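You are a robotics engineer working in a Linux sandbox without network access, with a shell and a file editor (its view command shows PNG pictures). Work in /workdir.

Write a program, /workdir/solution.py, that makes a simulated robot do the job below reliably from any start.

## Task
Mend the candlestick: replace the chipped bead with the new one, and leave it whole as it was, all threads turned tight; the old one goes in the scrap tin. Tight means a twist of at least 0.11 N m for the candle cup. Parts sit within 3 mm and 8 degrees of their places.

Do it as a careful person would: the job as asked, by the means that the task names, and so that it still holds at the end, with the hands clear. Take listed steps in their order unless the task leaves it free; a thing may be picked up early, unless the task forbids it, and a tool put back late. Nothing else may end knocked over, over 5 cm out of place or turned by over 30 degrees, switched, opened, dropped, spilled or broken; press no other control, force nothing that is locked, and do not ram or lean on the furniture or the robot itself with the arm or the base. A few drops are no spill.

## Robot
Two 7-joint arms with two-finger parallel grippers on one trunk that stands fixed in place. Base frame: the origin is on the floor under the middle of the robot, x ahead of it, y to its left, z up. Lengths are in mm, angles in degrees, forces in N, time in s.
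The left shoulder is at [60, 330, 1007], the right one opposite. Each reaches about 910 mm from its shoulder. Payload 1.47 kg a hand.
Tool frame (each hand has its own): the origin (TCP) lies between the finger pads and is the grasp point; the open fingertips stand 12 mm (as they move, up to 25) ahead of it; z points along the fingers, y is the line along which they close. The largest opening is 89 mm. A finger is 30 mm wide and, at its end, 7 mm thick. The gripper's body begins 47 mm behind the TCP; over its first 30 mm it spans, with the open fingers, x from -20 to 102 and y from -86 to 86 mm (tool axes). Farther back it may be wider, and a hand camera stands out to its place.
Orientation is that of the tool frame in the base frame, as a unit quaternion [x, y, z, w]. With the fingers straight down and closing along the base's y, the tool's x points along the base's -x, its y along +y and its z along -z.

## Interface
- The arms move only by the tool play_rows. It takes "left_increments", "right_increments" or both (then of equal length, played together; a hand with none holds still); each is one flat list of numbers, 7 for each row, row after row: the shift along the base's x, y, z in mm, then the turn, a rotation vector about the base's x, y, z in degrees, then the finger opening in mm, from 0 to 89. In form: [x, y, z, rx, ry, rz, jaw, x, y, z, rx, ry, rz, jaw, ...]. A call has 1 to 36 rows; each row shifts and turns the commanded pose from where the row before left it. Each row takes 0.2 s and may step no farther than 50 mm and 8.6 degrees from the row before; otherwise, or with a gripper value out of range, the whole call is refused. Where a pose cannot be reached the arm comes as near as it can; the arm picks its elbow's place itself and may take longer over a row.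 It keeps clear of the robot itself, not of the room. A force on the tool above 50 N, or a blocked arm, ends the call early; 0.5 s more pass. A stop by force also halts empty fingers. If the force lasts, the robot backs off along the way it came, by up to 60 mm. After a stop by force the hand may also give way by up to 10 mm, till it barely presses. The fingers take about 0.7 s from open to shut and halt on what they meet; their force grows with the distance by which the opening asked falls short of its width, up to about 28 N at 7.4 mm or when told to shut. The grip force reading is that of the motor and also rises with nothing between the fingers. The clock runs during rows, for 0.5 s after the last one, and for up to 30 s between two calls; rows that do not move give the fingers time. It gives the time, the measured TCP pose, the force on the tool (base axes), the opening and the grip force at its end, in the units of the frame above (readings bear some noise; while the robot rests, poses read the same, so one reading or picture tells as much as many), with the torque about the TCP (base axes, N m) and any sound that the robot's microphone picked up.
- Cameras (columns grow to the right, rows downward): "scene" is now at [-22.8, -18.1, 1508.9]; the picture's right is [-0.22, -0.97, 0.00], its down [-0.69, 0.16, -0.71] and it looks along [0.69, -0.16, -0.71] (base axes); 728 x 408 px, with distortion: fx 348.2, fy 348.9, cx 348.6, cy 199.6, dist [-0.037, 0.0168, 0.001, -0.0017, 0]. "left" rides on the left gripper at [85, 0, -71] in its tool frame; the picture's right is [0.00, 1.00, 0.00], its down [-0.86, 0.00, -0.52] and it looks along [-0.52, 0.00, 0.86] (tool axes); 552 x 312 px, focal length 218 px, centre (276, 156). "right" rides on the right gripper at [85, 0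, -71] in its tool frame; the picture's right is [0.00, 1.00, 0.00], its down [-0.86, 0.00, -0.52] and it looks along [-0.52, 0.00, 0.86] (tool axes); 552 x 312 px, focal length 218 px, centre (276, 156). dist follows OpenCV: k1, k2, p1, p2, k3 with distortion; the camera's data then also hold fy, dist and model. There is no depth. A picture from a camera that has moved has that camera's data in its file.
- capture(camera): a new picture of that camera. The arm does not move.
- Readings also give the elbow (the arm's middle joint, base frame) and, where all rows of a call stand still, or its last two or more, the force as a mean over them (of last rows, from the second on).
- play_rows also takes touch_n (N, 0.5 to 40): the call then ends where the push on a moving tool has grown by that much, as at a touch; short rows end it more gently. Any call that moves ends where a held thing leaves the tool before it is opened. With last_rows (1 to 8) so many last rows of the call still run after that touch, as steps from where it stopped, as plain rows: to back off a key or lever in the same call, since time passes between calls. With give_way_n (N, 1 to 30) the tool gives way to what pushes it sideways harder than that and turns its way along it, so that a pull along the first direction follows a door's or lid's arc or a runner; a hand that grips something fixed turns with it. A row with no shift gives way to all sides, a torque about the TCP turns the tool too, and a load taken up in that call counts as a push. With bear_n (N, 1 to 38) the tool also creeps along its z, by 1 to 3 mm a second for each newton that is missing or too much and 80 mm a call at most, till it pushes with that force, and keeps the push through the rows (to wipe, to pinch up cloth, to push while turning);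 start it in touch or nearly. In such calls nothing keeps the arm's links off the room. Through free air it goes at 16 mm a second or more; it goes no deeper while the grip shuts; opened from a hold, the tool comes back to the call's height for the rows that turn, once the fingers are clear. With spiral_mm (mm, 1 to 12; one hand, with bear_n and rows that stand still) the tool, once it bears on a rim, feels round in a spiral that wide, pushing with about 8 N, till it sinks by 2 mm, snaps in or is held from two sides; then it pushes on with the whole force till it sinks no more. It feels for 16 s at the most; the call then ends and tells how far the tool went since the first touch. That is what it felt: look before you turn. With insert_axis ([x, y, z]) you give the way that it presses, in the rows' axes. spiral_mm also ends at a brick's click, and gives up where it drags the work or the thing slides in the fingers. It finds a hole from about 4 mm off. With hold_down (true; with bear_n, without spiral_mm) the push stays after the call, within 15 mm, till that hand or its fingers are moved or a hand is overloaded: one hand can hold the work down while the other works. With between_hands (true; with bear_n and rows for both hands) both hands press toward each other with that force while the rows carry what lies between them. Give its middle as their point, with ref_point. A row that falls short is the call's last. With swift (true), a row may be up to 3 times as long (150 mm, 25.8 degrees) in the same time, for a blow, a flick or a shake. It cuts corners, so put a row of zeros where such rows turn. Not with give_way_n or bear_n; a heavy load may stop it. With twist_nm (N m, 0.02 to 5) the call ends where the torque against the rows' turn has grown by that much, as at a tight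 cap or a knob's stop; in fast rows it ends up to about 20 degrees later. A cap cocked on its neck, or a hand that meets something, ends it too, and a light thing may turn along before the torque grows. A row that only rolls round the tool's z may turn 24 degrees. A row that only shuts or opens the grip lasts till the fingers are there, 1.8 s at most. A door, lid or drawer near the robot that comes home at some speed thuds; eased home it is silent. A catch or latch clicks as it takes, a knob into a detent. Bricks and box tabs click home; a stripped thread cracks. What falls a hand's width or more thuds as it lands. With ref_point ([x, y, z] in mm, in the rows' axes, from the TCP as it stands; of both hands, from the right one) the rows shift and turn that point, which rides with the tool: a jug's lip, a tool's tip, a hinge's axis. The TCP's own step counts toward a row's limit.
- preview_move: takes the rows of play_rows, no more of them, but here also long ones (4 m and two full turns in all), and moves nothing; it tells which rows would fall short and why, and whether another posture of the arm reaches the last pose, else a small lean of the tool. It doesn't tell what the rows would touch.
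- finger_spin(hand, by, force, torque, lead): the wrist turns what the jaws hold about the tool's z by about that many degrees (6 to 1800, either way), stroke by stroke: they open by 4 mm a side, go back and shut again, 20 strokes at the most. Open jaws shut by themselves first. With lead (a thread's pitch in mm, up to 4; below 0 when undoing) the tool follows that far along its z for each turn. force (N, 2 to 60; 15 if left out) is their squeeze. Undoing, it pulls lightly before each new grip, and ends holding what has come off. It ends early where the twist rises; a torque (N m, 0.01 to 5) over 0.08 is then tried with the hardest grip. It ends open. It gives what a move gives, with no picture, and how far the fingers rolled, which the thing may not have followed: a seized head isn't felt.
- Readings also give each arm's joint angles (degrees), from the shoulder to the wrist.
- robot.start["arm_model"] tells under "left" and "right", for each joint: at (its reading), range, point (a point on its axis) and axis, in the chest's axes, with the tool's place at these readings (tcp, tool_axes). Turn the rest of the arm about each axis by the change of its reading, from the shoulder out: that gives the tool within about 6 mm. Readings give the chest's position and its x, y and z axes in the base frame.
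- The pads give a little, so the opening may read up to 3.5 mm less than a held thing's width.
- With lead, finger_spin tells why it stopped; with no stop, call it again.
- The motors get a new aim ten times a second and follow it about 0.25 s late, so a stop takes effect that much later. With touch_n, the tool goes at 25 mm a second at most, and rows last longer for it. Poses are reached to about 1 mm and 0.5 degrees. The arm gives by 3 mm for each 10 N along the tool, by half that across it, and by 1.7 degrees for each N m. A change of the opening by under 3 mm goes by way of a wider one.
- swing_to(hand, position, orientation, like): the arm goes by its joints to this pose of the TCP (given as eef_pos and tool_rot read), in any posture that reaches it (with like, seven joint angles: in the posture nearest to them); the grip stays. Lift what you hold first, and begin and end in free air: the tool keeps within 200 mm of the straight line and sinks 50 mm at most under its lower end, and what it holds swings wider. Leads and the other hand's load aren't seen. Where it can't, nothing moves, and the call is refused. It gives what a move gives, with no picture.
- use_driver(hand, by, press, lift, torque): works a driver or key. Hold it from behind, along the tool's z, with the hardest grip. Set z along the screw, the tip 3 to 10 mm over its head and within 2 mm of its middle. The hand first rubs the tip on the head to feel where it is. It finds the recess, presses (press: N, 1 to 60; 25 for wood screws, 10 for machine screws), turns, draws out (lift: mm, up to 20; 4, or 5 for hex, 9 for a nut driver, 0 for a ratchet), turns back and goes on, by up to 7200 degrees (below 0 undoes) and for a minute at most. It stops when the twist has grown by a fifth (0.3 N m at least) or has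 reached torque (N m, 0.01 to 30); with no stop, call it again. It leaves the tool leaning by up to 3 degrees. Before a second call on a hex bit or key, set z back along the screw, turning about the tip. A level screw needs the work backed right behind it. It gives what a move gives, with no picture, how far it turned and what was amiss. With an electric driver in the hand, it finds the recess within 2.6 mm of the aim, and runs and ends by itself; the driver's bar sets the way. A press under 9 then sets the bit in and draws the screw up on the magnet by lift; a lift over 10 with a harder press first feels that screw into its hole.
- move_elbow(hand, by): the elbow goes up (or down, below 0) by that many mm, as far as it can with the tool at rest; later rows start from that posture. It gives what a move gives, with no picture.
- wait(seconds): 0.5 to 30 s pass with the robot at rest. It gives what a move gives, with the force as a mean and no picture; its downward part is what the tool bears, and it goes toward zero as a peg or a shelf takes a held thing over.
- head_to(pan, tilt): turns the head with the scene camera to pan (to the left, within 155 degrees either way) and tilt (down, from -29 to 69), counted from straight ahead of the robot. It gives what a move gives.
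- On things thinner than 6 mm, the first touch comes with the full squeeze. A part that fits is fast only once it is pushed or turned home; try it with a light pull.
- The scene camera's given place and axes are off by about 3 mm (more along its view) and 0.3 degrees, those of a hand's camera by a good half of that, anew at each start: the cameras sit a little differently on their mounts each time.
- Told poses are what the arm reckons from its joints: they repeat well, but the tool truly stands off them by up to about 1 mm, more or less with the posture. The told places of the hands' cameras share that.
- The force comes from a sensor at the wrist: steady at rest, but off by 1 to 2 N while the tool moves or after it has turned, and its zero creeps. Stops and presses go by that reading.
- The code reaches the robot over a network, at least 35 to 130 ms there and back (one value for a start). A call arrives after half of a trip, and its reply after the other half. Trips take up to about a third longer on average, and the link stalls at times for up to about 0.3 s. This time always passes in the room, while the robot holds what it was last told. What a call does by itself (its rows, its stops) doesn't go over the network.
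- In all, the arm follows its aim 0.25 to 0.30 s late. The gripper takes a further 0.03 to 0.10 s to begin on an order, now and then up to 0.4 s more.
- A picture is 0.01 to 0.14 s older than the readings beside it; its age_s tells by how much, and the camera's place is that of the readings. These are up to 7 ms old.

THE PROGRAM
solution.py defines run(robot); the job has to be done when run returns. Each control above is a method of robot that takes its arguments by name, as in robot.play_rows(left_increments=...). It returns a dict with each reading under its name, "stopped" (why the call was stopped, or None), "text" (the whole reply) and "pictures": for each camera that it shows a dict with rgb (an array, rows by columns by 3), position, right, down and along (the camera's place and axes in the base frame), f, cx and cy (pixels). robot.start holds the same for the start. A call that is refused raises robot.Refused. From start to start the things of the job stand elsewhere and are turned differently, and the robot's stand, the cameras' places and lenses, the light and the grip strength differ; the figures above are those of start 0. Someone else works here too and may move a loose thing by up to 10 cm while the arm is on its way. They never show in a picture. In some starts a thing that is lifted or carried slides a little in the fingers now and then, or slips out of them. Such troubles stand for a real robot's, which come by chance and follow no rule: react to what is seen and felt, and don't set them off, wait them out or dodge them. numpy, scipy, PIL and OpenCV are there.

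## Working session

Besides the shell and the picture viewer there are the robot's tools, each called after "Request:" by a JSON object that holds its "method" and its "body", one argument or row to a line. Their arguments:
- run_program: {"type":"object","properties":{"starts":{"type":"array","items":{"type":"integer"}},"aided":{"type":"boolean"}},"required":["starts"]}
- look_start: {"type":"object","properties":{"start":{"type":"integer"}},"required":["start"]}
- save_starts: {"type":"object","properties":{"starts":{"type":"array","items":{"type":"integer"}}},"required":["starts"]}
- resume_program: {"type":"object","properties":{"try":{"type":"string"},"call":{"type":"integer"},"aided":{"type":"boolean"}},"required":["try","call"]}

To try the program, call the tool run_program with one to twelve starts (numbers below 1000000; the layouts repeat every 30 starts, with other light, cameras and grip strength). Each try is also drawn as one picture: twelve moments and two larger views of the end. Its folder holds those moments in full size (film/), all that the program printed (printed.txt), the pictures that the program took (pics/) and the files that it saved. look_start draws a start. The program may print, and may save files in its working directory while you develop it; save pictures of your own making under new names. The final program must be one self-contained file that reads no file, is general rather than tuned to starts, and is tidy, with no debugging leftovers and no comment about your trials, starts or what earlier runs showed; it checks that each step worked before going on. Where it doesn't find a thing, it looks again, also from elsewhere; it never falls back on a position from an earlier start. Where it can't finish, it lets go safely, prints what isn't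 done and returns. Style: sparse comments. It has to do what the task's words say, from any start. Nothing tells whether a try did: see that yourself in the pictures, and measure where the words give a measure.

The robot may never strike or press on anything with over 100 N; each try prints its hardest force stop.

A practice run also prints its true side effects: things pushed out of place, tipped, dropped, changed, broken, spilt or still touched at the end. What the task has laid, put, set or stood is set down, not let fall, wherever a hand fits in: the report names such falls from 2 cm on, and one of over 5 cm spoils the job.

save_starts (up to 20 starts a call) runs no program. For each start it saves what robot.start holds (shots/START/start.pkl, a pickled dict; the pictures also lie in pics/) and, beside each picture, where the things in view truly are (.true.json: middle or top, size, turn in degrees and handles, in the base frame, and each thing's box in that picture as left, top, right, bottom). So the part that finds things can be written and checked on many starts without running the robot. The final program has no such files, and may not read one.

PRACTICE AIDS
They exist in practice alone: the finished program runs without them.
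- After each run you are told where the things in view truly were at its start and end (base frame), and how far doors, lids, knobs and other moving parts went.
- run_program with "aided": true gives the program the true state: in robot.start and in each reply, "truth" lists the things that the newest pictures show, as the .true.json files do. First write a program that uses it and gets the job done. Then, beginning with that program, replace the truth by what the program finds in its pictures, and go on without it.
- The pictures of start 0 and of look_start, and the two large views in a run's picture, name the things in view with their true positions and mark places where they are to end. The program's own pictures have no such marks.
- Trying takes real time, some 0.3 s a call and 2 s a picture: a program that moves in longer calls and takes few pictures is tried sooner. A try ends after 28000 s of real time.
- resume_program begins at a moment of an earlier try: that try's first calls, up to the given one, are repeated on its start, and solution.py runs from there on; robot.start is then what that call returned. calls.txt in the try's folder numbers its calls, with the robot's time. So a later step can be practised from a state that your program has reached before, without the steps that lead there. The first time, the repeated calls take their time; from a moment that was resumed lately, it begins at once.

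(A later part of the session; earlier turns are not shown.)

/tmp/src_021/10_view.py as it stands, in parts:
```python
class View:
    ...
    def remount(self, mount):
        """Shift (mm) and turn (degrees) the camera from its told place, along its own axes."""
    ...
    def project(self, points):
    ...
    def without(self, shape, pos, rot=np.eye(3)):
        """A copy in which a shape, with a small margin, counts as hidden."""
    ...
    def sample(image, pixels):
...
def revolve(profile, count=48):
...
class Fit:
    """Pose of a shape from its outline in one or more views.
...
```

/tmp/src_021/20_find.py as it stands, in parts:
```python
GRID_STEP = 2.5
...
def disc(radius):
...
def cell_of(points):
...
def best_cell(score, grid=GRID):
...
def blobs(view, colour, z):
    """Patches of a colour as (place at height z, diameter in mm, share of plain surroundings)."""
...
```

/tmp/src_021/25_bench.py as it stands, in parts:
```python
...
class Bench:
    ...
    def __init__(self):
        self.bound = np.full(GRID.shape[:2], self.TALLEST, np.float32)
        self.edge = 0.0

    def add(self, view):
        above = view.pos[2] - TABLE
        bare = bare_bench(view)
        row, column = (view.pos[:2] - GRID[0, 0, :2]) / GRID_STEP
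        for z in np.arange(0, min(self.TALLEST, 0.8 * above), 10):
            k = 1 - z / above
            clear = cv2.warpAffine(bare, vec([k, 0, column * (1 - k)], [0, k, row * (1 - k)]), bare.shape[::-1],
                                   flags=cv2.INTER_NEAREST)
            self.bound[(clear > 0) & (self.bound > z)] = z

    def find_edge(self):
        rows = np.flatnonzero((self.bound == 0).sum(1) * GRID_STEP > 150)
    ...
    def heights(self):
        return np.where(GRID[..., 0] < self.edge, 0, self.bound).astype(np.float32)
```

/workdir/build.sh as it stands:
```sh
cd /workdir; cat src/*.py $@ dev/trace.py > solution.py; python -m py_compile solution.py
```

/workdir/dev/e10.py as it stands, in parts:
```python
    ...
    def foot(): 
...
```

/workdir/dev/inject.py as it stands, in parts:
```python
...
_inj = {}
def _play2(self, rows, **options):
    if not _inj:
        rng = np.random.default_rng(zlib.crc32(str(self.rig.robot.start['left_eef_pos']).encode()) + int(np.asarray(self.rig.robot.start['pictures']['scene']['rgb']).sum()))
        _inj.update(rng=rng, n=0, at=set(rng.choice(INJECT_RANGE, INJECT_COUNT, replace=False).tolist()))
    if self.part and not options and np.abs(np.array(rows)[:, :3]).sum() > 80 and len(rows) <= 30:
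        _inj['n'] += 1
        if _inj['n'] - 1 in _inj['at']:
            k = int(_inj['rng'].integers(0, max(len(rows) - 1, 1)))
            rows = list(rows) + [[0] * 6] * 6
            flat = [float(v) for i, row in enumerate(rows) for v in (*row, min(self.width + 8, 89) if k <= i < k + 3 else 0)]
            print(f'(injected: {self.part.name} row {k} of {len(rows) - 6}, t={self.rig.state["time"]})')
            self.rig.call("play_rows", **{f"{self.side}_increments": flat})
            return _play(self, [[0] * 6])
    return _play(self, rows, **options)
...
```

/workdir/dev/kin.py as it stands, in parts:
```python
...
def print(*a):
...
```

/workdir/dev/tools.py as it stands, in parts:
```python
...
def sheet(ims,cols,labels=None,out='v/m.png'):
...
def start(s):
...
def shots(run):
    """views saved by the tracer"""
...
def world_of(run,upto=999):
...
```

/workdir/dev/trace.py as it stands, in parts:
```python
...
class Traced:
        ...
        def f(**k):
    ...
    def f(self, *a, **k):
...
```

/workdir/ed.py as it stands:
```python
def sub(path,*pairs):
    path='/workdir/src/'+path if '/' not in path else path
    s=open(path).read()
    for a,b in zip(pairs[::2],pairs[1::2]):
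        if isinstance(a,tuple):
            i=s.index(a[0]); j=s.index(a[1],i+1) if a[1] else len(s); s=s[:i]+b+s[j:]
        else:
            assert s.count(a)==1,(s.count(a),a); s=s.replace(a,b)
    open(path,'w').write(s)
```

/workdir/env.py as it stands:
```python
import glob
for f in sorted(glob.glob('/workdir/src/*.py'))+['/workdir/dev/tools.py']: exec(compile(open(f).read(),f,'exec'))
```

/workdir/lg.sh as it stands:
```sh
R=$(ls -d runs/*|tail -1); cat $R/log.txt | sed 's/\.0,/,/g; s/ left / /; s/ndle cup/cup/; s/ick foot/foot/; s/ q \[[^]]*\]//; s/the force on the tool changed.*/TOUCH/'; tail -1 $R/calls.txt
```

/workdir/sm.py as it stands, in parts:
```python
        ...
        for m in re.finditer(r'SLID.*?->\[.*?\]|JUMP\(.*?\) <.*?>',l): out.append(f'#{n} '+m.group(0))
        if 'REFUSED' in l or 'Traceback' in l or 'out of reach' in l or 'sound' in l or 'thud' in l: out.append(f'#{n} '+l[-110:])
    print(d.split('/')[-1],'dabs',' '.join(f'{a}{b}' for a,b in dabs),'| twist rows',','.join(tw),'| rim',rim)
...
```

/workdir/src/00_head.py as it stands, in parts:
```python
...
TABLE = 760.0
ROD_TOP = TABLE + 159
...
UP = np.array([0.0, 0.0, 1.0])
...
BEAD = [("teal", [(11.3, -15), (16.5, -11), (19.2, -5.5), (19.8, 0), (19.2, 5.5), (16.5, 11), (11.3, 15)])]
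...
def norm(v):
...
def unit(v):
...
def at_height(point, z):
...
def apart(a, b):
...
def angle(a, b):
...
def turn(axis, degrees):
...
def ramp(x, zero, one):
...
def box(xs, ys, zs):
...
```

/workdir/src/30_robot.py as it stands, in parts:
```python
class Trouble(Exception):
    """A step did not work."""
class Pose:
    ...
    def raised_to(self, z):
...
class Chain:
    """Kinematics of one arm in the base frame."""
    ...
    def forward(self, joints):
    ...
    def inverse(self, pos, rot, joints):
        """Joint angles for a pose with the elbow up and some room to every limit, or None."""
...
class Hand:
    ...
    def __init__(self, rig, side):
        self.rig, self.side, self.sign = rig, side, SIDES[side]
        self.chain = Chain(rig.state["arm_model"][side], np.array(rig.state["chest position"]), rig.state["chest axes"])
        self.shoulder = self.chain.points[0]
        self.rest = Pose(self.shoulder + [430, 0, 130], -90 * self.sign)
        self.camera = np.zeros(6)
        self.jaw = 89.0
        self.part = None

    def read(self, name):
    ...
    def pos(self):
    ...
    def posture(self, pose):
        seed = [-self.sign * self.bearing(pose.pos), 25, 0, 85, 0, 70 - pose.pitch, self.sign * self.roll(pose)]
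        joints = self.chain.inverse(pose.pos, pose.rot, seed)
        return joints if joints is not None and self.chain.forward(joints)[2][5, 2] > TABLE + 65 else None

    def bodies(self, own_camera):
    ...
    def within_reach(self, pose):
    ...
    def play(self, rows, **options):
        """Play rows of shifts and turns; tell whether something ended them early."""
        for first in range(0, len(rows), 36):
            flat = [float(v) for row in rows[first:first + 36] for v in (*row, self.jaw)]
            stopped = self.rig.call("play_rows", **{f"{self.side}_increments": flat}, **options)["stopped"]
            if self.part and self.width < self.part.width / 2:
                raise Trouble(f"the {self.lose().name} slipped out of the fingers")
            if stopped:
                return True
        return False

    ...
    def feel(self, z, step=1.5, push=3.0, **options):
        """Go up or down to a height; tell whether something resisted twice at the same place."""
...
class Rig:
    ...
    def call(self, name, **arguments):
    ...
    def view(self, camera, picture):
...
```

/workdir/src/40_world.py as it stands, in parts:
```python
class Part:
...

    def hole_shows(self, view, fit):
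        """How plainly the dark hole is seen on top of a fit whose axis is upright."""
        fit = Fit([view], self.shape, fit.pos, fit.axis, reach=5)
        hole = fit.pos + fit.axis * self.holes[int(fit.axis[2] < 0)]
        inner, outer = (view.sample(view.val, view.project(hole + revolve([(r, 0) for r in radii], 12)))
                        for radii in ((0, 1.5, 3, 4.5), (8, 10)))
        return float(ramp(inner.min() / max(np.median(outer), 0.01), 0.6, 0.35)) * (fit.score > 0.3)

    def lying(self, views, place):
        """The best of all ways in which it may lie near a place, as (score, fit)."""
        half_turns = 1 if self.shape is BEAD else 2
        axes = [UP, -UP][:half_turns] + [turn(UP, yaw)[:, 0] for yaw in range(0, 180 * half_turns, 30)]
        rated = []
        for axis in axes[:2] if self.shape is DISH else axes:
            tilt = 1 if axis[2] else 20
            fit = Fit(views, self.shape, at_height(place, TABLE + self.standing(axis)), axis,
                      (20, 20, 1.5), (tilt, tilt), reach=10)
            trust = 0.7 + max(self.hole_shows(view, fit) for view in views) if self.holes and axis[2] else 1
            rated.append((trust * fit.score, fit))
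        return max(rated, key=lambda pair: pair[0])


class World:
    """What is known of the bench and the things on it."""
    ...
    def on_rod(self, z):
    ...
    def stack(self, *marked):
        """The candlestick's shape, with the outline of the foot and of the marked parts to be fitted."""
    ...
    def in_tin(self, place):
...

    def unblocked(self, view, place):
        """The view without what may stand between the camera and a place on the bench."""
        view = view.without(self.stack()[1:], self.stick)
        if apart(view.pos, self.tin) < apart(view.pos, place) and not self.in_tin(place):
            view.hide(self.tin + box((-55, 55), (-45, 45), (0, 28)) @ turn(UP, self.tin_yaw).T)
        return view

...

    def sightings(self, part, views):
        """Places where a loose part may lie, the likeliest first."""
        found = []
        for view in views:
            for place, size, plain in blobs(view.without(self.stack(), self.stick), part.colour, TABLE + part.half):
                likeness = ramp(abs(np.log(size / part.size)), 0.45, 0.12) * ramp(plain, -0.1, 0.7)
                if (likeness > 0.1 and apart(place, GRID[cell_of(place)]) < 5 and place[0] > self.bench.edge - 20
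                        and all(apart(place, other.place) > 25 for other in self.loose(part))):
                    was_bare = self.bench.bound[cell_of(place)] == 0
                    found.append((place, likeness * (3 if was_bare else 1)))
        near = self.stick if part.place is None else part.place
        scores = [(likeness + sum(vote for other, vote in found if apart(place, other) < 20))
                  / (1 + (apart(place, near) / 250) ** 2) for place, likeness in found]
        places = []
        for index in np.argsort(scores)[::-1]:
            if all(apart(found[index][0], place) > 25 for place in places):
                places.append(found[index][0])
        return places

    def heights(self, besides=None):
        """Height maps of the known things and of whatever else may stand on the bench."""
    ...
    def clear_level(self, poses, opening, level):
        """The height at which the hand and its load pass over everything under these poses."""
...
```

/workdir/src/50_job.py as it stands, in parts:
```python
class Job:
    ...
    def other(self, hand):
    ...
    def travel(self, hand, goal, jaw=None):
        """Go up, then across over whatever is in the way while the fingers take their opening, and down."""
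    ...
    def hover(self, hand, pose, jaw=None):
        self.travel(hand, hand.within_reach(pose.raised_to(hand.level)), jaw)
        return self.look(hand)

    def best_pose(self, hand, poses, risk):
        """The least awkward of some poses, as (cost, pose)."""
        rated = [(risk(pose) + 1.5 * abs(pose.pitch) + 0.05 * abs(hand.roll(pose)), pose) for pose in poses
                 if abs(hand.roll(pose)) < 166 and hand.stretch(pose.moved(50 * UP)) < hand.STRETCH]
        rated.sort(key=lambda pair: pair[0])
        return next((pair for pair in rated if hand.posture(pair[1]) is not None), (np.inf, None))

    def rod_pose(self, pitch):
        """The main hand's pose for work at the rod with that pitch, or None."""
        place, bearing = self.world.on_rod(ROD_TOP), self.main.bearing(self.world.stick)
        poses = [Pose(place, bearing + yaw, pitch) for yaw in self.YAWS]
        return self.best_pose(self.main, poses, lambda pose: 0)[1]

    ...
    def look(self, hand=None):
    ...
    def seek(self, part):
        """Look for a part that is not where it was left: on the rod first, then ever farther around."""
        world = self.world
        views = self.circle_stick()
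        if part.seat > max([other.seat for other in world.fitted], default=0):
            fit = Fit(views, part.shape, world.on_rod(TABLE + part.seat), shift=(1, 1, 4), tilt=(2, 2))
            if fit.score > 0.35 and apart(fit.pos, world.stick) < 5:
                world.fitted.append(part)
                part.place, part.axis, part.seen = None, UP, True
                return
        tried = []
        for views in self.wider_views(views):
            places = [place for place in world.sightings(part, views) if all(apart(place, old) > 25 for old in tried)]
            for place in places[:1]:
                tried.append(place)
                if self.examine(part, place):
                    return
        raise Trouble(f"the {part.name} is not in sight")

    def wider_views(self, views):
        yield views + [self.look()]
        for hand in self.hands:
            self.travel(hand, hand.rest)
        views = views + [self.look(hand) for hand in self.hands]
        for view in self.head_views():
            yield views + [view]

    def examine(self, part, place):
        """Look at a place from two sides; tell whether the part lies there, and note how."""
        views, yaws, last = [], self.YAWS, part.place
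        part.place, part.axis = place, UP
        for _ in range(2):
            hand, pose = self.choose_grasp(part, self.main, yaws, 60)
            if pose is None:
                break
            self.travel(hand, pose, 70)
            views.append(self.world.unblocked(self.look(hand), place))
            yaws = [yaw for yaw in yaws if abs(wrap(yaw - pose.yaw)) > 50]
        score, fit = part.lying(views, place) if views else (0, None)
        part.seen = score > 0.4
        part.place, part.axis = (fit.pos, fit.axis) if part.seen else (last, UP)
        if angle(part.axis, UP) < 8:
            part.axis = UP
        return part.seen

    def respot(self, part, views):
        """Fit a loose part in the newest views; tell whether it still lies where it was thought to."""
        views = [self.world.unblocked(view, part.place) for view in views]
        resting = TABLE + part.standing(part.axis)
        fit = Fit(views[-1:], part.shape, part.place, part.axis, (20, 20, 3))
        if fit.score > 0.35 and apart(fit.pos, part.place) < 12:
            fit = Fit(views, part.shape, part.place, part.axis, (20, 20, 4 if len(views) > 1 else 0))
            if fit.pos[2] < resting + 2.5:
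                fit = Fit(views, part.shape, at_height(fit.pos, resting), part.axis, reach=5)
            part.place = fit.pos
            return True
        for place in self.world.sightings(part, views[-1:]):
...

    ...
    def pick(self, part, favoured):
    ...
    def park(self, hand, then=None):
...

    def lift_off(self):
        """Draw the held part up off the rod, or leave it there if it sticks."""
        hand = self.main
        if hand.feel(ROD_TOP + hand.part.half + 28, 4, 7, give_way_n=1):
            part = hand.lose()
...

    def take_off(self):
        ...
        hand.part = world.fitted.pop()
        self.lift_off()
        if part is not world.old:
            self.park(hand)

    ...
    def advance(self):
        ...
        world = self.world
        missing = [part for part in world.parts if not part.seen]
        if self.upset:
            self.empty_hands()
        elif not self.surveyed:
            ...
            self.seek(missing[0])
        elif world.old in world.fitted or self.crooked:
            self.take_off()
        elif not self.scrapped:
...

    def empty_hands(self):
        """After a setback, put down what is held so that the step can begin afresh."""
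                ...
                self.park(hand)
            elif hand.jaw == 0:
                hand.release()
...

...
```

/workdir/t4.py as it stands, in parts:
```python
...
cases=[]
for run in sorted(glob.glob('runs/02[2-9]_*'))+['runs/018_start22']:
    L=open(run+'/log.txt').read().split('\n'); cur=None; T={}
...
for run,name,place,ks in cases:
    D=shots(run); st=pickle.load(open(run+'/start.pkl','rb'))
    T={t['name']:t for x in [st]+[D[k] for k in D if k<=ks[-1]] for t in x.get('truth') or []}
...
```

View /workdir/v/m.png

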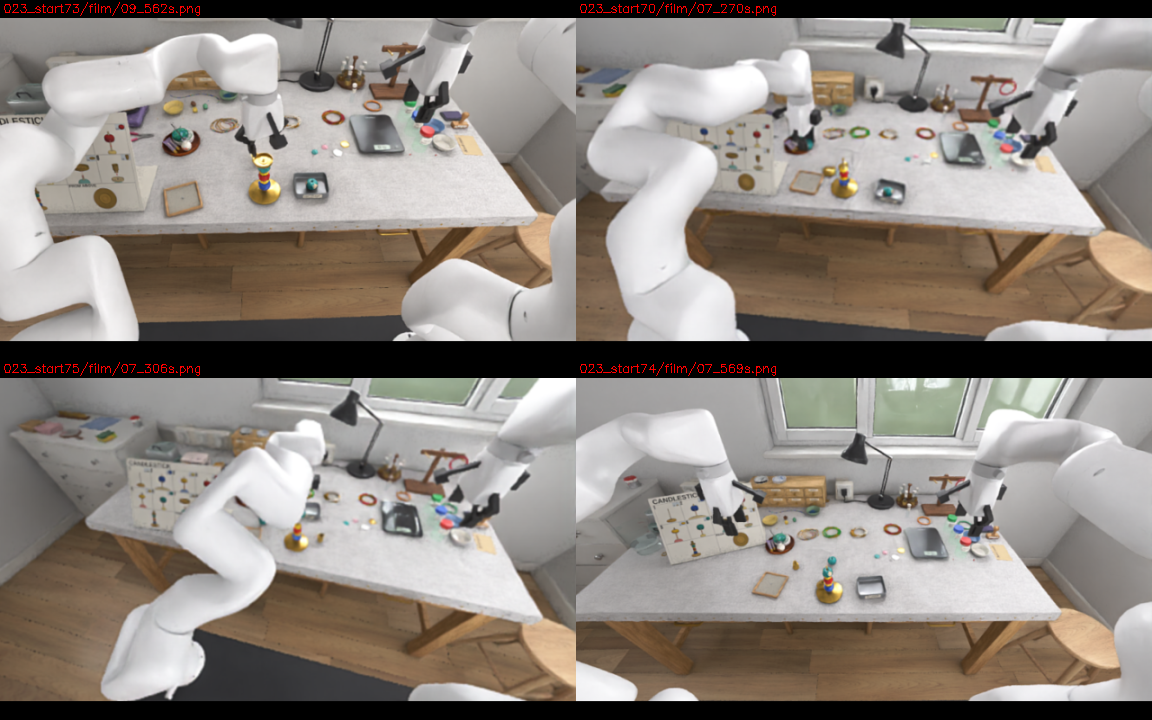

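```bash
cd /workdir && cat > t5.py <<'E'
from env import *
out=[]
for run in sorted(glob.glob('runs/0*')):
    if run[5:8] not in sys.argv[1:]: continue
    st=pickle.load(open(run+'/start.pkl','rb')); D=shots(run)
    T={t['name']:t for x in list(D.values())[::-1]+[st] for t in x.get('truth') or []}
    if 'candlestick leaflet' not in T: continue
    L=T['candlestick leaflet']; R=turn(UP,L['yaw']+90)
    pts=np.array([[x,y,z] for y in np.linspace(-210,210,30) for x,z in zip(np.linspace(-60,30,8),np.linspace(-132,132,8))])@R.T+L['centre']
    best=(999,)
    for k,d in D.items():
        c=Chain(st['arm_model']['left'],np.array(d['chest position']),d['chest axes'])
        P=c.forward(np.array(d['left_joint angles']))[2]
        line=np.vstack([np.linspace(P[3],P[5],15),np.linspace(P[5],P[6],4)])
        m=np.linalg.norm(line[:,None]-pts[None],axis=-1).min()
        best=min(best,(round(m),k,round(d['left_joint angles'][2])))
    out.append((best,run[5:].replace('start','')))
print(' '.join(f'{r}:{b}' for b,r in sorted(out)[:26]))
E
python t5.py 018 020 021 022 023
```

```text
023_74:(16, 157, -8) 023_70:(39, 195, 6) 023_75:(78, 129, -39) 023_73:(103, 300, 86) 018_8:(105, 104, -5) 023_63:(115, 175, 15) 018_11:(118, 104, 8) 022_65:(118, 224, 21) 021_25:(119, 124, 21) 018_10:(126, 122, 14) 023_71:(126, 125, -11) 022_70:(128, 155, 2) 020_24:(132, 123, 3) 020_15:(140, 105, 9) 018_17:(153, 104, 3) 021_47:(153, 106, 3) 018_5:(153, 123, 15) 020_1:(153, 141, 4) 021_51:(154, 106, 4) 018_12:(154, 125, 5) 022_60:(163, 147, 1) 022_61:(166, 206, -40) 020_12:(174, 123, 9) 021_42:(174, 140, 8) 020_19:(184, 106, 6) 022_67:(185, 130, 10)
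```

```bash
cd /workdir && cat > t6.py <<'E'
from env import *
ims=[];labs=[]
for r in ('023_start70','018_start8','018_start11','023_start74'):
    run='runs/'+r
    w,vs=world_of(run,999)
    D=shots(run); st=pickle.load(open(run+'/start.pkl','rb'))
    w2=World(); 
    for v in vs[:4]: w2.bench.add(v)
    w2.bench.find_edge()
    for v in vs[4:8]: w2.bench.add(v)
    w.bench=w2.bench
    T={t['name']:t for x in list(D.values())[::-1]+[st] for t in x.get('truth') or []}
    L=T['candlestick leaflet']; R=turn(UP,L['yaw']+90)
    k,o=w.heights()
    im=cv2.applyColorMap(np.clip(o,0,255).astype(np.uint8),cv2.COLORMAP_JET); im[o==0]=0; im[k>0]=255
    for x in(-96,30,96):
        for y in np.linspace(-210,210,200): im[cell_of(R@[x,y,0]+L['centre'])]=(255,0,255)
    ims.append(cv2.resize(np.ascontiguousarray(im[::-1,::-1][20:280]),None,fx=1.3,fy=1.3,interpolation=0)); labs.append(r)
sheet(ims,2,labs)
E
python t6.py
```

```text
(no output)
```

View /workdir/v/m.png

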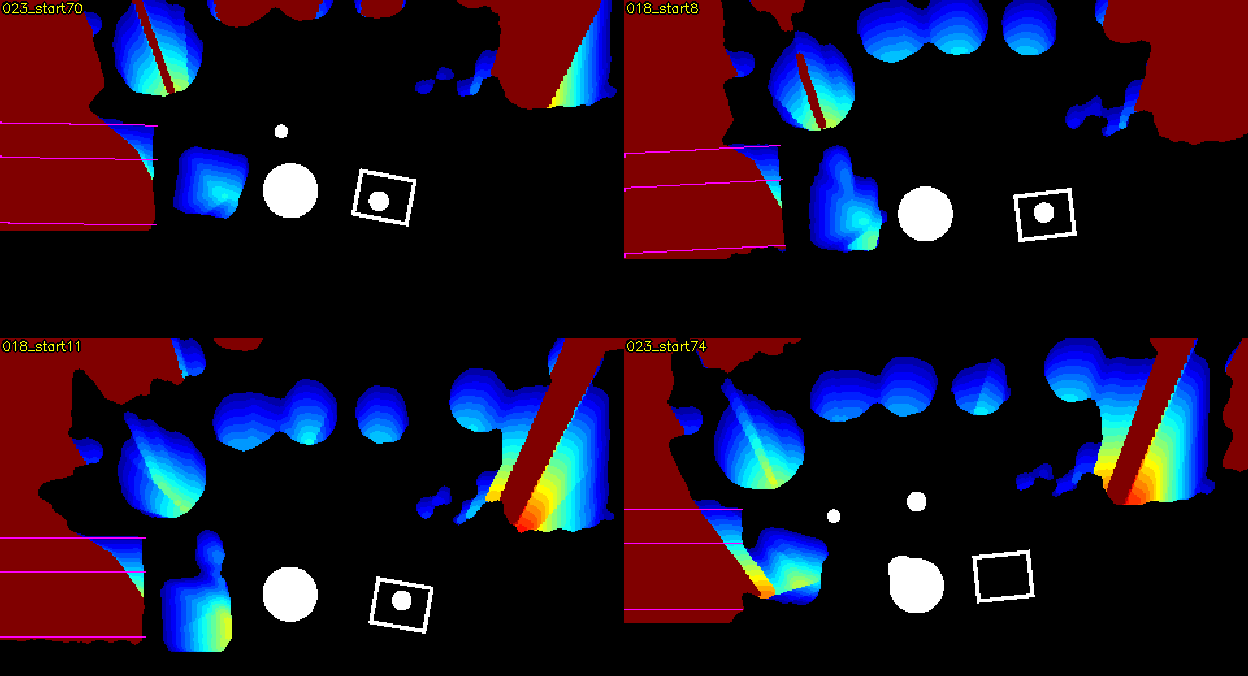

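```bash
cd /workdir && for s in 70 71 73 76; do echo == $s; grep "left the tool\|thud" runs/023_start$s/log.txt | sed 's/F\[.*\] T/T/; s/; the commanded pose is now the measured one//; s/hardest press.*far: [0-9]*//' | cut -c1-250; done; sed -i "s#sorted(glob.glob('runs/02\[2-9\]_\*'))+\['runs/018_start22'\]#sorted(glob.glob('runs/'+__import__('os').environ.get('R','02[2-9]')+'_*'))#" t4.py; R=023 python t4.py drip | grep drip | grep -v start74
```

```text
== 70
76 150.7 play_ l n2 d[0. 0. 32.5 -0. ] j0 -> [634.3 91.2 987.8] [-22.8 -0.1 0. ] T0.0 w0.0 !stopped in row 2 (left hand): the held thing left the tool <dish 635 92 919 -40 23>
90 180.0 play_ l n18 d[96.5 112.8 -0.7 -82.7] j0 -> [730.0 205.6 985.8] [-105. -0.1 0.3] T0.0 w0.0 !heard: thud JUMP(635 92 983 -38 20) <dish 718 163 767 20 180> JUMP(737 138 779 90 0) <cup 747 109 774 22 90>
114 229.1 play_ l n11 d[ 8.6 -17. -160. -0.1] j0 -> [617.8 -89.6 826.4] [-11.9 0.2 0.1] T0.0 w0.0 !heard: thud <old 613 -79 779 -26 0>
160 309.3 play_ l n7 d[ 0. 0. 199.4 -0. ] j0 -> [717.9 174.5 987.0] [89.9 32.2 -0.2] T0.0 w0.0 !heard: thud stopped in row 7 (left hand): the held thing left the tool JUMP(718 163 767 20 180) <dish 725 193 767 11 180>
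235 443.2 play_ l n11 d[ 0.7 0. -169.8 0. ] j0 -> [727.5 -10.1 816.9] [44.7 -59.9 0.2] T-0.02 w0.0 !heard: thud  JUMP(738 1 977 82 132) <dish 754 23 767 63 180>
== 71
63 127.7 play_ l n25 d[136. 4.8 -0.3 -137.1] j0 -> [637.8 101.0 987.0] [-14.9 -0.1 -0.2] T-0.02 w0.0 !heard: thud JUMP(503 94 974 125 0) <cup 628 83 774 99 90>
103 199.5 play_ l n11 d[ 0.3 -12.5 -158.4 0.1] j0 -> [485.9 -125.0 828.8] [-5.7 -0.2 -0.1] T0.0 w0.0 !heard: thud <old 489 -113 779 -91 0>
149 275.5 play_ l n7 d[-22.2 11.6 203.6 -0. ] j0 -> [667.2 13.5 981.6] [-30.3 -0.5 0.3] T0.01 w0.0 !stopped in row 7 (left hand): the held thing left the tool JUMP(689 3 768 -163 1) <dish 694 16 767 -167 0>
174 325.5 play_ l n11 d[ -0.2 0.7 -168.2 -0. ] j0 -> [593.7 -12.7 818.2] [60.2 -60.3 -0.4] T-0.35 w0.0 !heard: thud JUMP(607 10 978 -33 92) <dish 624 37 767 12 0>
== 73
78 152.1 play_ l n12 d[ 29.6 -18. -181.7 -0.2] j0 -> [674.7 -37.1 805.1] [-105.2 0.4 0.3] T0.01 w0.0 !heard: thud JUMP(644 -21 971 -164 1) <dish 662 -31 767 -164 0>
165 311.1 play_ l n15 d[-101.7 36.3 -0.3 -63.3] j0 -> [543.6 15.1 986.4] [-32.8 -0.2 0.1] T0.0 w0.0 !heard: thud JUMP(646 -22 971 -167 1) <dish 629 -17 767 -164 0>
219 408.4 play_ l n6 d[ 0. 0. 192.7 -0. ] j0 -> [679.6 28.1 962.7] [105. 32.3 -0.1] T-0.14 w0.0 !stopped in row 6 (left hand): the held thing left the tool <dish 680 24 767 -28 0>
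== 76
91 180.3 play_ l n11 d[ 17.5 -8.1 -157.6 0.2] j0 -> [670.8 -14.5 829.1] [-26.8 -0.4 -0. ] T0.01 w0.0 !heard: thud <old 657 -7 779 -93 0>
188 331.0 play_ l n27 d[ 21.8 -27.1 0.9 -180.2] j0 -> [741.4 276.8 986.2] [85.9 22.3 0.1] T0.04 w0.0 !heard: thud stopped in row 5 (left hand): the held thing left the tool JUMP(776 273 958 -74 0) <dish 746 281 767 -134 0>
211 363.0 play_ l n7 d[ 0. 0. 195. 0.] j0 -> [747.7 289.8 973.2] [90. 32. -0.2] T-0.01 w0.0 !stopped in row 7 (left hand): the held thing left the tool <dish 748 285 767 -140 0>
023_start62 drip [94, 97] true z 767.0 tilt 0 | s1.67 err [ 0.76 -0.9  -2.26] tilt 0
023_start70 drip [101, 104] true z 767.0 tilt 180 | s1.47 err [ 0.88 -0.91 -1.12] tilt 180
023_start70 drip [170, 173] true z 767.0 tilt 180 | s1.32 err [-0.25 -0.44 -1.37] tilt 180
023_start70 drip [247, 250] true z 767.0 tilt 180 | s1.17 err [-1.34  0.46 -2.31] tilt 180
023_start71 drip [159, 162] true z 767.0 tilt 0 | s1.39 err [-2.1   1.28  0.49] tilt 0
023_start71 drip [186, 189] true z 767.0 tilt 0 | s1.49 err [-3.16  1.12  4.75] tilt 180
023_start71 drip [215, 218] true z 767.0 tilt 0 | s1.57 err [-2.52  1.66  0.26] tilt 1
023_start73 drip [90, 93] true z 767.0 tilt 0 | s1.69 err [-0.21 -0.53  2.95] tilt 179
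023_start73 drip [152, 155] true z 767.0 tilt 0 | s1.69 err [0.73 0.15 4.09] tilt 179
023_start73 drip [176, 179] true z 767.0 tilt 0 | s1.66 err [-0.95  0.52  1.93] tilt 179
023_start73 drip [207, 210] true z 767.0 tilt 0 | s1.69 err [-0.28  0.4   3.2 ] tilt 179
023_start73 drip [230, 233] true z 767.0 tilt 0 | s0.16 err [ 7.11 62.25  0.03] tilt 0
023_start73 drip [241, 244] true z 767.0 tilt 0 | s1.70 err [ 0.23 -0.12 -1.06] tilt 0
023_start76 drip [151, 154] true z 767.0 tilt 0 | s1.30 err [ 0.55 -3.5   1.31] tilt 180
023_start76 drip [174, 177] true z 767.0 tilt 0 | s1.44 err [ 1.25 -4.02  2.33] tilt 180
023_start76 drip [198, 201] true z 767.0 tilt 0 | s1.25 err [ 2.71 -2.68  2.33] tilt 180
023_start76 drip [221, 224] true z 767.0 tilt 0 | s1.00 err [-0.57 -1.92 -1.91] tilt 0
```

```bash
cd /workdir && cat > _e.py <<'E'
from ed import sub
sub('40_world.py',
('    def hole_shows','    def lying'),'''    def hole_shows(self, view, fit):
        """How plainly the dark hole is seen just where a fit with its axis upright puts it."""
        fit = Fit([view], self.shape, fit.pos, fit.axis, reach=5)
        offsets = box(range(-10, 11), range(-10, 11), (0,)).reshape(21, 21, 3)
        top = view.sample(view.val, view.project(fit.pos + fit.axis * self.holes[int(fit.axis[2] < 0)] + offsets))
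        offset, darkness = best_cell(1 - cv2.GaussianBlur(top, (0, 0), 1.8) / max(np.median(top), 0.01), offsets)
        return float(ramp(darkness, 0.25, 0.45) * ramp(norm(offset), 8, 1)) * (fit.score > 0.3)

''',
'trust = 0.7 + max(self.hole_shows(view, fit) for view in views) if self.holes and axis[2] else 1',
'trust = 0.7 + np.mean([self.hole_shows(view, fit) for view in views]) if self.holes and axis[2] else 1')
E
python _e.py; python t4.py | awk '{ if ($1=="023_start74" && $2=="drip") next; if ($1=="023_start75" && $2=="chipped") next; print $1,$2,$7,$9,$11,"->",$NF}' | sed 's/_start/:/' | paste - - - 
```

```text
022:60 candle 774.0 91 s0.81 -> 86	022:60 chipped 775.0 180 s1.21 -> 0	022:60 new 775.0 0 s1.68 -> 0
022:60 candle 779.0 0 s1.00 -> 0	022:61 new 775.0 0 s1.67 -> 0	022:61 drip 767.0 0 s1.65 -> 0
022:61 drip 767.0 0 s1.62 -> 0	022:62 drip 767.0 0 s1.69 -> 0	022:62 chipped 775.0 0 s0.69 -> 86
022:62 chipped 775.0 0 s1.34 -> 0	022:62 chipped 775.0 0 s1.23 -> 0	022:62 chipped 775.0 0 s0.68 -> 71
022:63 candle 779.0 0 s0.99 -> 1	022:63 drip 767.0 0 s1.53 -> 1	022:63 chipped 779.0 42 s0.67 -> 79
022:65 drip 767.0 0 s1.43 -> 0	022:65 new 775.0 0 s1.03 -> 0	022:65 new 775.0 180 s1.12 -> 0
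022:65 new 972.0 168 s1.65 -> 0	022:67 chipped 779.0 0 s1.29 -> 0	022:67 new 775.0 180 s1.05 -> 0
022:67 drip 767.0 0 s1.55 -> 0	022:69 candle 779.0 0 s0.99 -> 0	022:69 chipped 779.0 0 s1.32 -> 0
022:69 new 775.0 0 s1.65 -> 0	022:69 new 775.0 0 s1.64 -> 0	022:70 candle 779.0 0 s0.58 -> 113
022:70 new 781.0 0 s1.23 -> 0	022:70 new 781.0 0 s1.38 -> 0	022:70 candle 779.0 0 s0.58 -> 116
022:70 candle 779.0 0 s0.70 -> 0	023:62 candle 779.0 180 s0.96 -> 179	023:62 drip 767.0 0 s1.67 -> 0
023:62 candle 779.0 180 s0.95 -> 179	023:62 candle 774.0 90 s0.95 -> 90	023:62 candle 779.0 0 s0.99 -> 0
023:63 new 775.0 180 s1.64 -> 0	023:63 new 775.0 180 s1.70 -> 0	023:63 new 775.0 180 s1.65 -> 0
023:70 drip 767.0 180 s1.47 -> 180	023:70 chipped 779.0 0 s0.74 -> 0	023:70 drip 767.0 180 s1.29 -> 180
023:70 drip 767.0 180 s1.15 -> 180	023:71 candle 774.0 90 s0.75 -> 81	023:71 chipped 779.0 0 s1.29 -> 0
023:71 drip 767.0 0 s1.39 -> 0	023:71 drip 767.0 0 s1.49 -> 0	023:71 drip 767.0 0 s1.57 -> 1
023:71 candle 779.0 0 s0.94 -> 1	023:73 drip 767.0 0 s1.69 -> 1	023:73 drip 767.0 0 s1.69 -> 0
023:73 drip 767.0 0 s1.65 -> 1	023:73 drip 767.0 0 s1.69 -> 1	023:73 drip 767.0 0 s0.16 -> 0
023:73 drip 767.0 0 s1.70 -> 0	023:73 candle 774.0 90 s0.98 -> 86	023:73 candle 779.0 0 s0.99 -> 0
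023:74 candle 779.0 180 s0.86 -> 180	023:75 candle 779.0 0 s0.98 -> 1	023:76 chipped 779.0 0 s0.86 -> 0
023:76 drip 767.0 0 s1.25 -> 0	023:76 drip 767.0 0 s1.39 -> 0	023:76 drip 767.0 0 s1.23 -> 0
023:76 drip 767.0 0 s1.00 -> 0		
```

```bash
cd /workdir && cat > _e.py <<'E'
from ed import sub
sub('25_bench.py',
'''        self.edge = 0.0

''','''        self.edge = 0.0
        self.from_tall = None

''',
'''            self.bound[(clear > 0) & (self.bound > z)] = z
''','''            self.bound[(clear > 0) & (self.bound > z)] = z
        self.from_tall = None
''',
'''.astype(np.float32)
''','''.astype(np.float32)

    def room(self, points):
        """The least distance from these points to anything that may be tall."""
        if self.from_tall is None:
            tall = cv2.morphologyEx(np.uint8(self.heights() >= self.TALLEST), cv2.MORPH_OPEN, disc(8))
            self.from_tall = cv2.distanceTransform(1 - tall, cv2.DIST_L2, 5) * GRID_STEP
        over = np.maximum(points[..., 2] - TABLE - self.TALLEST, 0)
        return float(np.min(np.hypot(self.from_tall[cell_of(points)], over)))
''')
sub('30_robot.py',
'''        joints = self.chain.inverse(pose.pos, pose.rot, seed)
        return joints if joints is not None and self.chain.forward(joints)[2][5, 2] > TABLE + 65 else None
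''','''        return self.chain.inverse(pose.pos, pose.rot, seed)

    def forearm(self, pose):
        """Points from elbow to wrist for a pose, or None where the arm cannot take it."""
        joints = self.posture(pose)
        if joints is None:
            return None
        elbow, wrist = self.chain.forward(joints)[2][[3, 5]]
        return np.linspace(elbow, wrist, 16) if wrist[2] > TABLE + 65 else None

    def raise_elbow(self):
        if abs(self.read("joint angles")[2]) > 30:
            self.rig.call("move_elbow", hand=self.side, by=200)
''',
'''            if stopped:
                return True
''','''            if stopped and ("blocked" in stopped or "limit" in stopped):
                raise Trouble(f"the {self.side} arm met something")
            if stopped:
                return True
''')
sub('40_world.py',
'''    def unblocked(self, view, place):
        """The view without what may stand between the camera and a place on the bench."""
        view = view.without(self.stack()[1:], self.stick)
        if apart(view.pos, self.tin) < apart(view.pos, place) and not self.in_tin(place):
''','''    def unblocked(self, view, part):
        """The view without what may hide a loose part or blend with it."""
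        view = view.without(self.stack()[part.colour != "brass":], self.stick)
        if apart(view.pos, self.tin) < apart(view.pos, part.place) and not self.in_tin(part.place):
''',
('    def sightings','        scores = ['),'''    def on_foot(self, part, views):
        """Places at which the part's outline juts out from the candlestick's foot."""
        views = [view.without(self.stack(), self.stick) for view in views]
        fits = [Fit(views, part.shape, self.stick + 50 * way + (part.half + 9) * UP, unit(UP + 0.25 * way))
                for way in revolve([(1, 0)], 12)]
        return [fit.pos for fit in sorted(fits, key=lambda fit: -fit.score) if fit.score > 0.5]

    def sightings(self, part, views):
        """Places where a loose part may lie, the likeliest first."""
        found = []
        near, radius = (self.stick, 480) if part.place is None else (part.place, 330)
        for view in views:
            for place, size, plain in blobs(view.without(self.stack(), self.stick), part.colour, TABLE + part.half):
                likeness = ramp(abs(np.log(size / part.size)), 0.45, 0.12) * ramp(plain, -0.1, 0.7)
                if (likeness > 0.1 and apart(place, near) < radius and place[0] > self.bench.edge - 20
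                        and self.bench.room(place) > 10
                        and all(apart(place, other.place) > 25 for other in self.loose(part))):
                    was_bare = self.bench.bound[cell_of(place)] == 0
                    found.append((place, likeness * (3 if was_bare else 1)))
''')
sub('50_job.py',
'''        self.travel(hand, hand.within_reach(pose.raised_to(hand.level)), jaw)
''','''        self.travel(hand, hand.within_reach(pose.raised_to(hand.level)), jaw)
        hand.raise_elbow()
''',
('        rated.sort(key=lambda pair: pair[0])','    def rod_pose'),'''        best = (np.inf, None)
        for cost, pose in sorted(rated, key=lambda pair: pair[0]):
            forearm = hand.forearm(pose) if cost < best[0] else None
            if forearm is not None:
                cost += 8 * max(105 - self.world.bench.room(forearm), 0)
                best = min(best, (cost, pose), key=lambda pair: pair[0])
        return best

''',
('        if part.seat > max([other.seat','    def wider_views'),'''        if part.seat > max([other.seat for other in world.fitted], default=0) and self.spot_on_rod(part, views):
            return
        tried, close = [], world.on_foot(part, views)
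        for views in self.wider_views(views):
            for place in close + world.sightings(part, views):
                if all(apart(place, old) > 25 for old in tried):
                    tried.append(place)
                    if self.examine(part, place):
                        return
                    break
        raise Trouble(f"the {part.name} is not in sight")

    def spot_on_rod(self, part, views):
        """Tell whether a part has slid down to its seat or hangs on the rod's tip, and note which."""
        world = self.world
        fit = max((Fit(views, part.shape, world.on_rod(z), shift=(loose, loose, 4), tilt=(loose ** 2, loose ** 2))
                   for z, loose in ((TABLE + part.seat, 1.2), (ROD_TOP + part.half - 7, 4))), key=lambda fit: fit.score)
        part.seen = fit.score > 0.4 and apart(fit.pos, world.stick) < 9
        if part.seen and fit.pos[2] < TABLE + part.seat + 9 and (part.shape is BEAD or angle(fit.axis, UP) < 10):
            world.fitted.append(part)
            part.place, part.axis = None, UP
        elif part.seen:
            part.place, part.axis = fit.pos, fit.axis
        return part.seen

''',
'''            self.travel(hand, pose, 70)
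            views.append(self.world.unblocked(self.look(hand), place))''',
'''            self.travel(hand, hand.within_reach(pose.raised_to(self.world.clear_level([pose], 70, 0))), 70)
            views.append(self.world.unblocked(self.look(hand), part))''',
'self.world.unblocked(view, part.place)','self.world.unblocked(view, part)',
'''        missing = [part for part in world.parts if not part.seen]
''','''        missing = [part for part in world.parts if not part.seen]
        hanging = [part for part in world.loose() if part.place[2] > ROD_TOP - 40]
''',
'''        elif world.old in world.fitted or self.crooked:
''','''        elif hanging:
            self.put_away(self.pick(hanging[0], self.main))
        elif world.old in world.fitted or self.crooked:
''',
('    def lift_off','        if hand.feel(ROD_TOP'),'''    def lift_off(self, hand):
        """Draw the held part up off the rod, or leave it there if it sticks."""
''',
'''        self.lift_off()
        if part is not world.old''','''        self.lift_off(hand)
        if part is not world.old''',
('    def empty_hands','            elif hand.jaw == 0'),'''    def put_away(self, hand):
        """Put the held part on the bench, to be looked at afresh."""
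        part = hand.part
        if apart(hand.pos, self.world.stick) < 25 and hand.pos[2] < ROD_TOP + part.half + 25:
            self.lift_off(hand)
        self.park(hand)
        part.seen = False

    def empty_hands(self):
        for hand in self.hands:
            if hand.part:
                self.put_away(hand)
''')
E
python _e.py; cat > t7.py <<'E'
from env import *
import re
NAME={'candle':'candle cup','drip':'brass drip dish','chipped':'chipped bead','new':'new bead'}
out=[]
for run in sorted(glob.glob('runs/02[0-9]_*')+glob.glob('runs/018_*')):
    L=open(run+'/log.txt').read().split('\n'); cur=None; cases=[]; mount=None
    for l in L:
        m=re.match(r'\s+fit 3 .*\) (\[.*\])',l)
        if m and mount is None: mount=np.array(eval(m.group(1)))
        m=re.match(r'> seek (\w+)',l)
        if m: cur=(m.group(1),[])
        m=re.match(r'(\d+) \S+ captu',l)
        if m and cur: cur[1].append(int(m.group(1)))
        if l.startswith('< circle_stick [') and cur: cases.append(cur); cur=None
    if not cases: continue
    D=shots(run); st=pickle.load(open(run+'/start.pkl','rb'))
    for name,ks in cases[:4]:
        ks=ks[-3:]
        T={t['name']:t for x in [st]+[D[k] for k in D if k<=ks[-1]+1] for t in x.get('truth') or []}
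        w=World(); w.stick=at_height(T['candlestick foot']['centre'],760)
        part={'candle':w.cup,'drip':w.dish,'chipped':w.old,'new':w.new}[name]
        w.fitted=[p for p,n in((w.old,'chipped'),(w.new,'new'),(w.dish,'drip'),(w.cup,'candle')) if T[NAME[n]]['centre'][2]>870 and p is not part]
        views=[D[k]['view']() for k in ks]
        for v in views: v.remount(mount)
        w.stick=Fit(views,w.stack(),w.stick).pos
        t=T[NAME[name]]; c=np.array(t['centre'])
        fits=[Fit(views, part.shape, w.on_rod(z), shift=(loose, loose, 4), tilt=(loose ** 2, loose ** 2)) for z, loose in ((TABLE + part.seat, 1.2), (ROD_TOP + part.half - 7, 4))]
        t0=time.time(); foot=w.on_foot(part,views); t0=time.time()-t0
        if max(f.score for f in fits)>0.25 or foot or apart(c,w.stick)<70:
            print(run[5:],name,'r %.0f z %.0f tilt %d |'%(apart(c,w.stick),c[2],t['tilt']),' '.join('s%.2f r%.0f z%.0f t%.0f;'%(f.score,apart(f.pos,w.stick),f.pos[2],angle(f.axis,UP)) for f in fits),'foot',[round(apart(p,c)) for p in foot],'%.1fs'%t0)
E
python t7.py
```

```text
018_start22 chipped r 1 z 885 tilt 0 | s0.72 r0 z885 t0; s0.09 r3 z919 t0; foot [] 0.9s
018_start22 chipped r 1 z 885 tilt 0 | s0.68 r1 z885 t0; s0.10 r4 z918 t2; foot [] 0.9s
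018_start22 candle r 121 z 774 tilt 90 | s0.08 r2 z932 t1; s0.09 r1 z931 t8; foot [144, 136, 90] 1.1s
018_start22 candle r 119 z 774 tilt 90 | s0.07 r2 z927 t1; s0.10 r4 z932 t21; foot [132, 141, 128] 1.0s
018_start4 chipped r 1 z 885 tilt 0 | s0.69 r1 z885 t0; s0.04 r1 z923 t5; foot [] 0.8s
018_start6 drip r 3 z 907 tilt 0 | s0.94 r1 z907 t0; s0.94 r1 z908 t1; foot [] 1.0s
020_start16 drip r 1 z 907 tilt 0 | s0.89 r1 z907 t0; s0.89 r1 z907 t0; foot [] 1.0s
021_start25 candle r 124 z 779 tilt 0 | s0.07 r4 z927 t1; s0.08 r1 z930 t10; foot [154, 121, 148] 1.0s
022_start60 candle r 249 z 774 tilt 91 | s0.04 r1 z927 t0; s0.14 r6 z927 t54; foot [245, 276] 1.1s
022_start60 candle r 120 z 779 tilt 0 | s0.03 r0 z926 t0; s0.09 r4 z933 t36; foot [121, 96, 110, 148] 1.0s
022_start62 drip r 99 z 767 tilt 0 | s0.15 r0 z897 t0; s0.08 r9 z921 t5; foot [76] 0.9s
022_start63 candle r 131 z 779 tilt 0 | s0.11 r3 z916 t0; s0.22 r10 z925 t36; foot [154, 142, 105] 1.0s
022_start69 candle r 134 z 779 tilt 0 | s0.00 r0 z930 t0; s0.09 r9 z924 t9; foot [160, 140] 1.1s
022_start70 candle r 69 z 779 tilt 0 | s0.03 r1 z936 t0; s0.05 r2 z936 t18; foot [91, 86, 4, 89, 92] 1.1s
022_start70 candle r 69 z 779 tilt 0 | s0.05 r1 z925 t0; s0.05 r4 z936 t14; foot [91, 87, 93, 5] 1.1s
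023_start62 candle r 160 z 779 tilt 180 | s0.04 r3 z930 t1; s0.07 r5 z932 t30; foot [132, 167] 1.3s
023_start62 candle r 160 z 779 tilt 180 | s0.08 r4 z931 t1; s0.06 r5 z932 t15; foot [132, 187, 160, 187] 1.3s
023_start62 candle r 136 z 774 tilt 90 | s0.02 r0 z931 t0; s0.05 r4 z933 t16; foot [109, 143, 149] 1.0s
023_start70 drip r 2 z 919 tilt 23 | s0.46 r2 z917 t3; s0.91 r2 z918 t23; foot [] 0.8s
023_start71 candle r 126 z 774 tilt 90 | s0.04 r2 z927 t0; s0.06 r3 z931 t10; foot [102, 156, 128, 138, 145, 108, 101] 0.8s
023_start74 candle r 208 z 779 tilt 180 | s0.02 r1 z935 t0; s0.06 r7 z929 t29; foot [233, 218, 178] 1.0s
023_start74 drip r 43 z 780 tilt 161 | s0.11 r1 z898 t0; s0.00 r0 z920 t0; foot [3, 3, 5] 1.0s
023_start74 drip r 42 z 780 tilt 161 | s0.11 r0 z899 t0; s0.00 r0 z920 t0; foot [3, 3] 0.8s
023_start74 drip r 43 z 780 tilt 161 | s0.11 r1 z898 t0; s0.04 r6 z917 t11; foot [3, 3] 1.0s
023_start75 candle r 106 z 779 tilt 0 | s0.19 r1 z912 t0; s0.05 r8 z935 t5; foot [76, 130, 117, 124] 1.0s
023_start75 chipped r 5 z 926 tilt 24 | s0.06 r1 z882 t0; s0.80 r5 z926 t16; foot [] 0.8s
023_start75 chipped r 5 z 926 tilt 24 | s0.05 r1 z880 t0; s0.80 r5 z926 t18; foot [] 0.8s
023_start75 chipped r 5 z 926 tilt 24 | s0.05 r1 z881 t0; s0.79 r6 z925 t17; foot [] 0.9s
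```

```bash
cd /workdir && cat > _e.py <<'E'
from ed import sub
sub('50_job.py','tried, close = [], world.on_foot(part, views)','tried, close = [], world.on_foot(part, views) if part is world.dish else []')
sub('/workdir/dev/inject.py',
'''        if _inj['n'] - 1 in _inj['at']:
            k = int(_inj['rng'].integers(0, max(len(rows) - 1, 1)))
''','''        first = self.part.name not in _inj and self.part.name != 'new bead'
        _inj[self.part.name] = 1
        first = first and _inj['rng'].random() < 0.55
        if _inj['n'] - 1 in _inj['at'] or first:
            k = int(_inj['rng'].integers(0, 2 if first else max(len(rows) - 1, 1)))
''','= 11, 3','= 14, 1')
sub('/workdir/sm.py',"'sound' in l or 'thud' in l","'leant' in l or 'move_' in l","SLID.*?->\\[.*?\\]|JUMP\\(.*?\\) <.*?>","JUMP\\(.*?\\) <.*?>")
E
python _e.py; sh build.sh dev/inject.py
```

```text
(no output)
```

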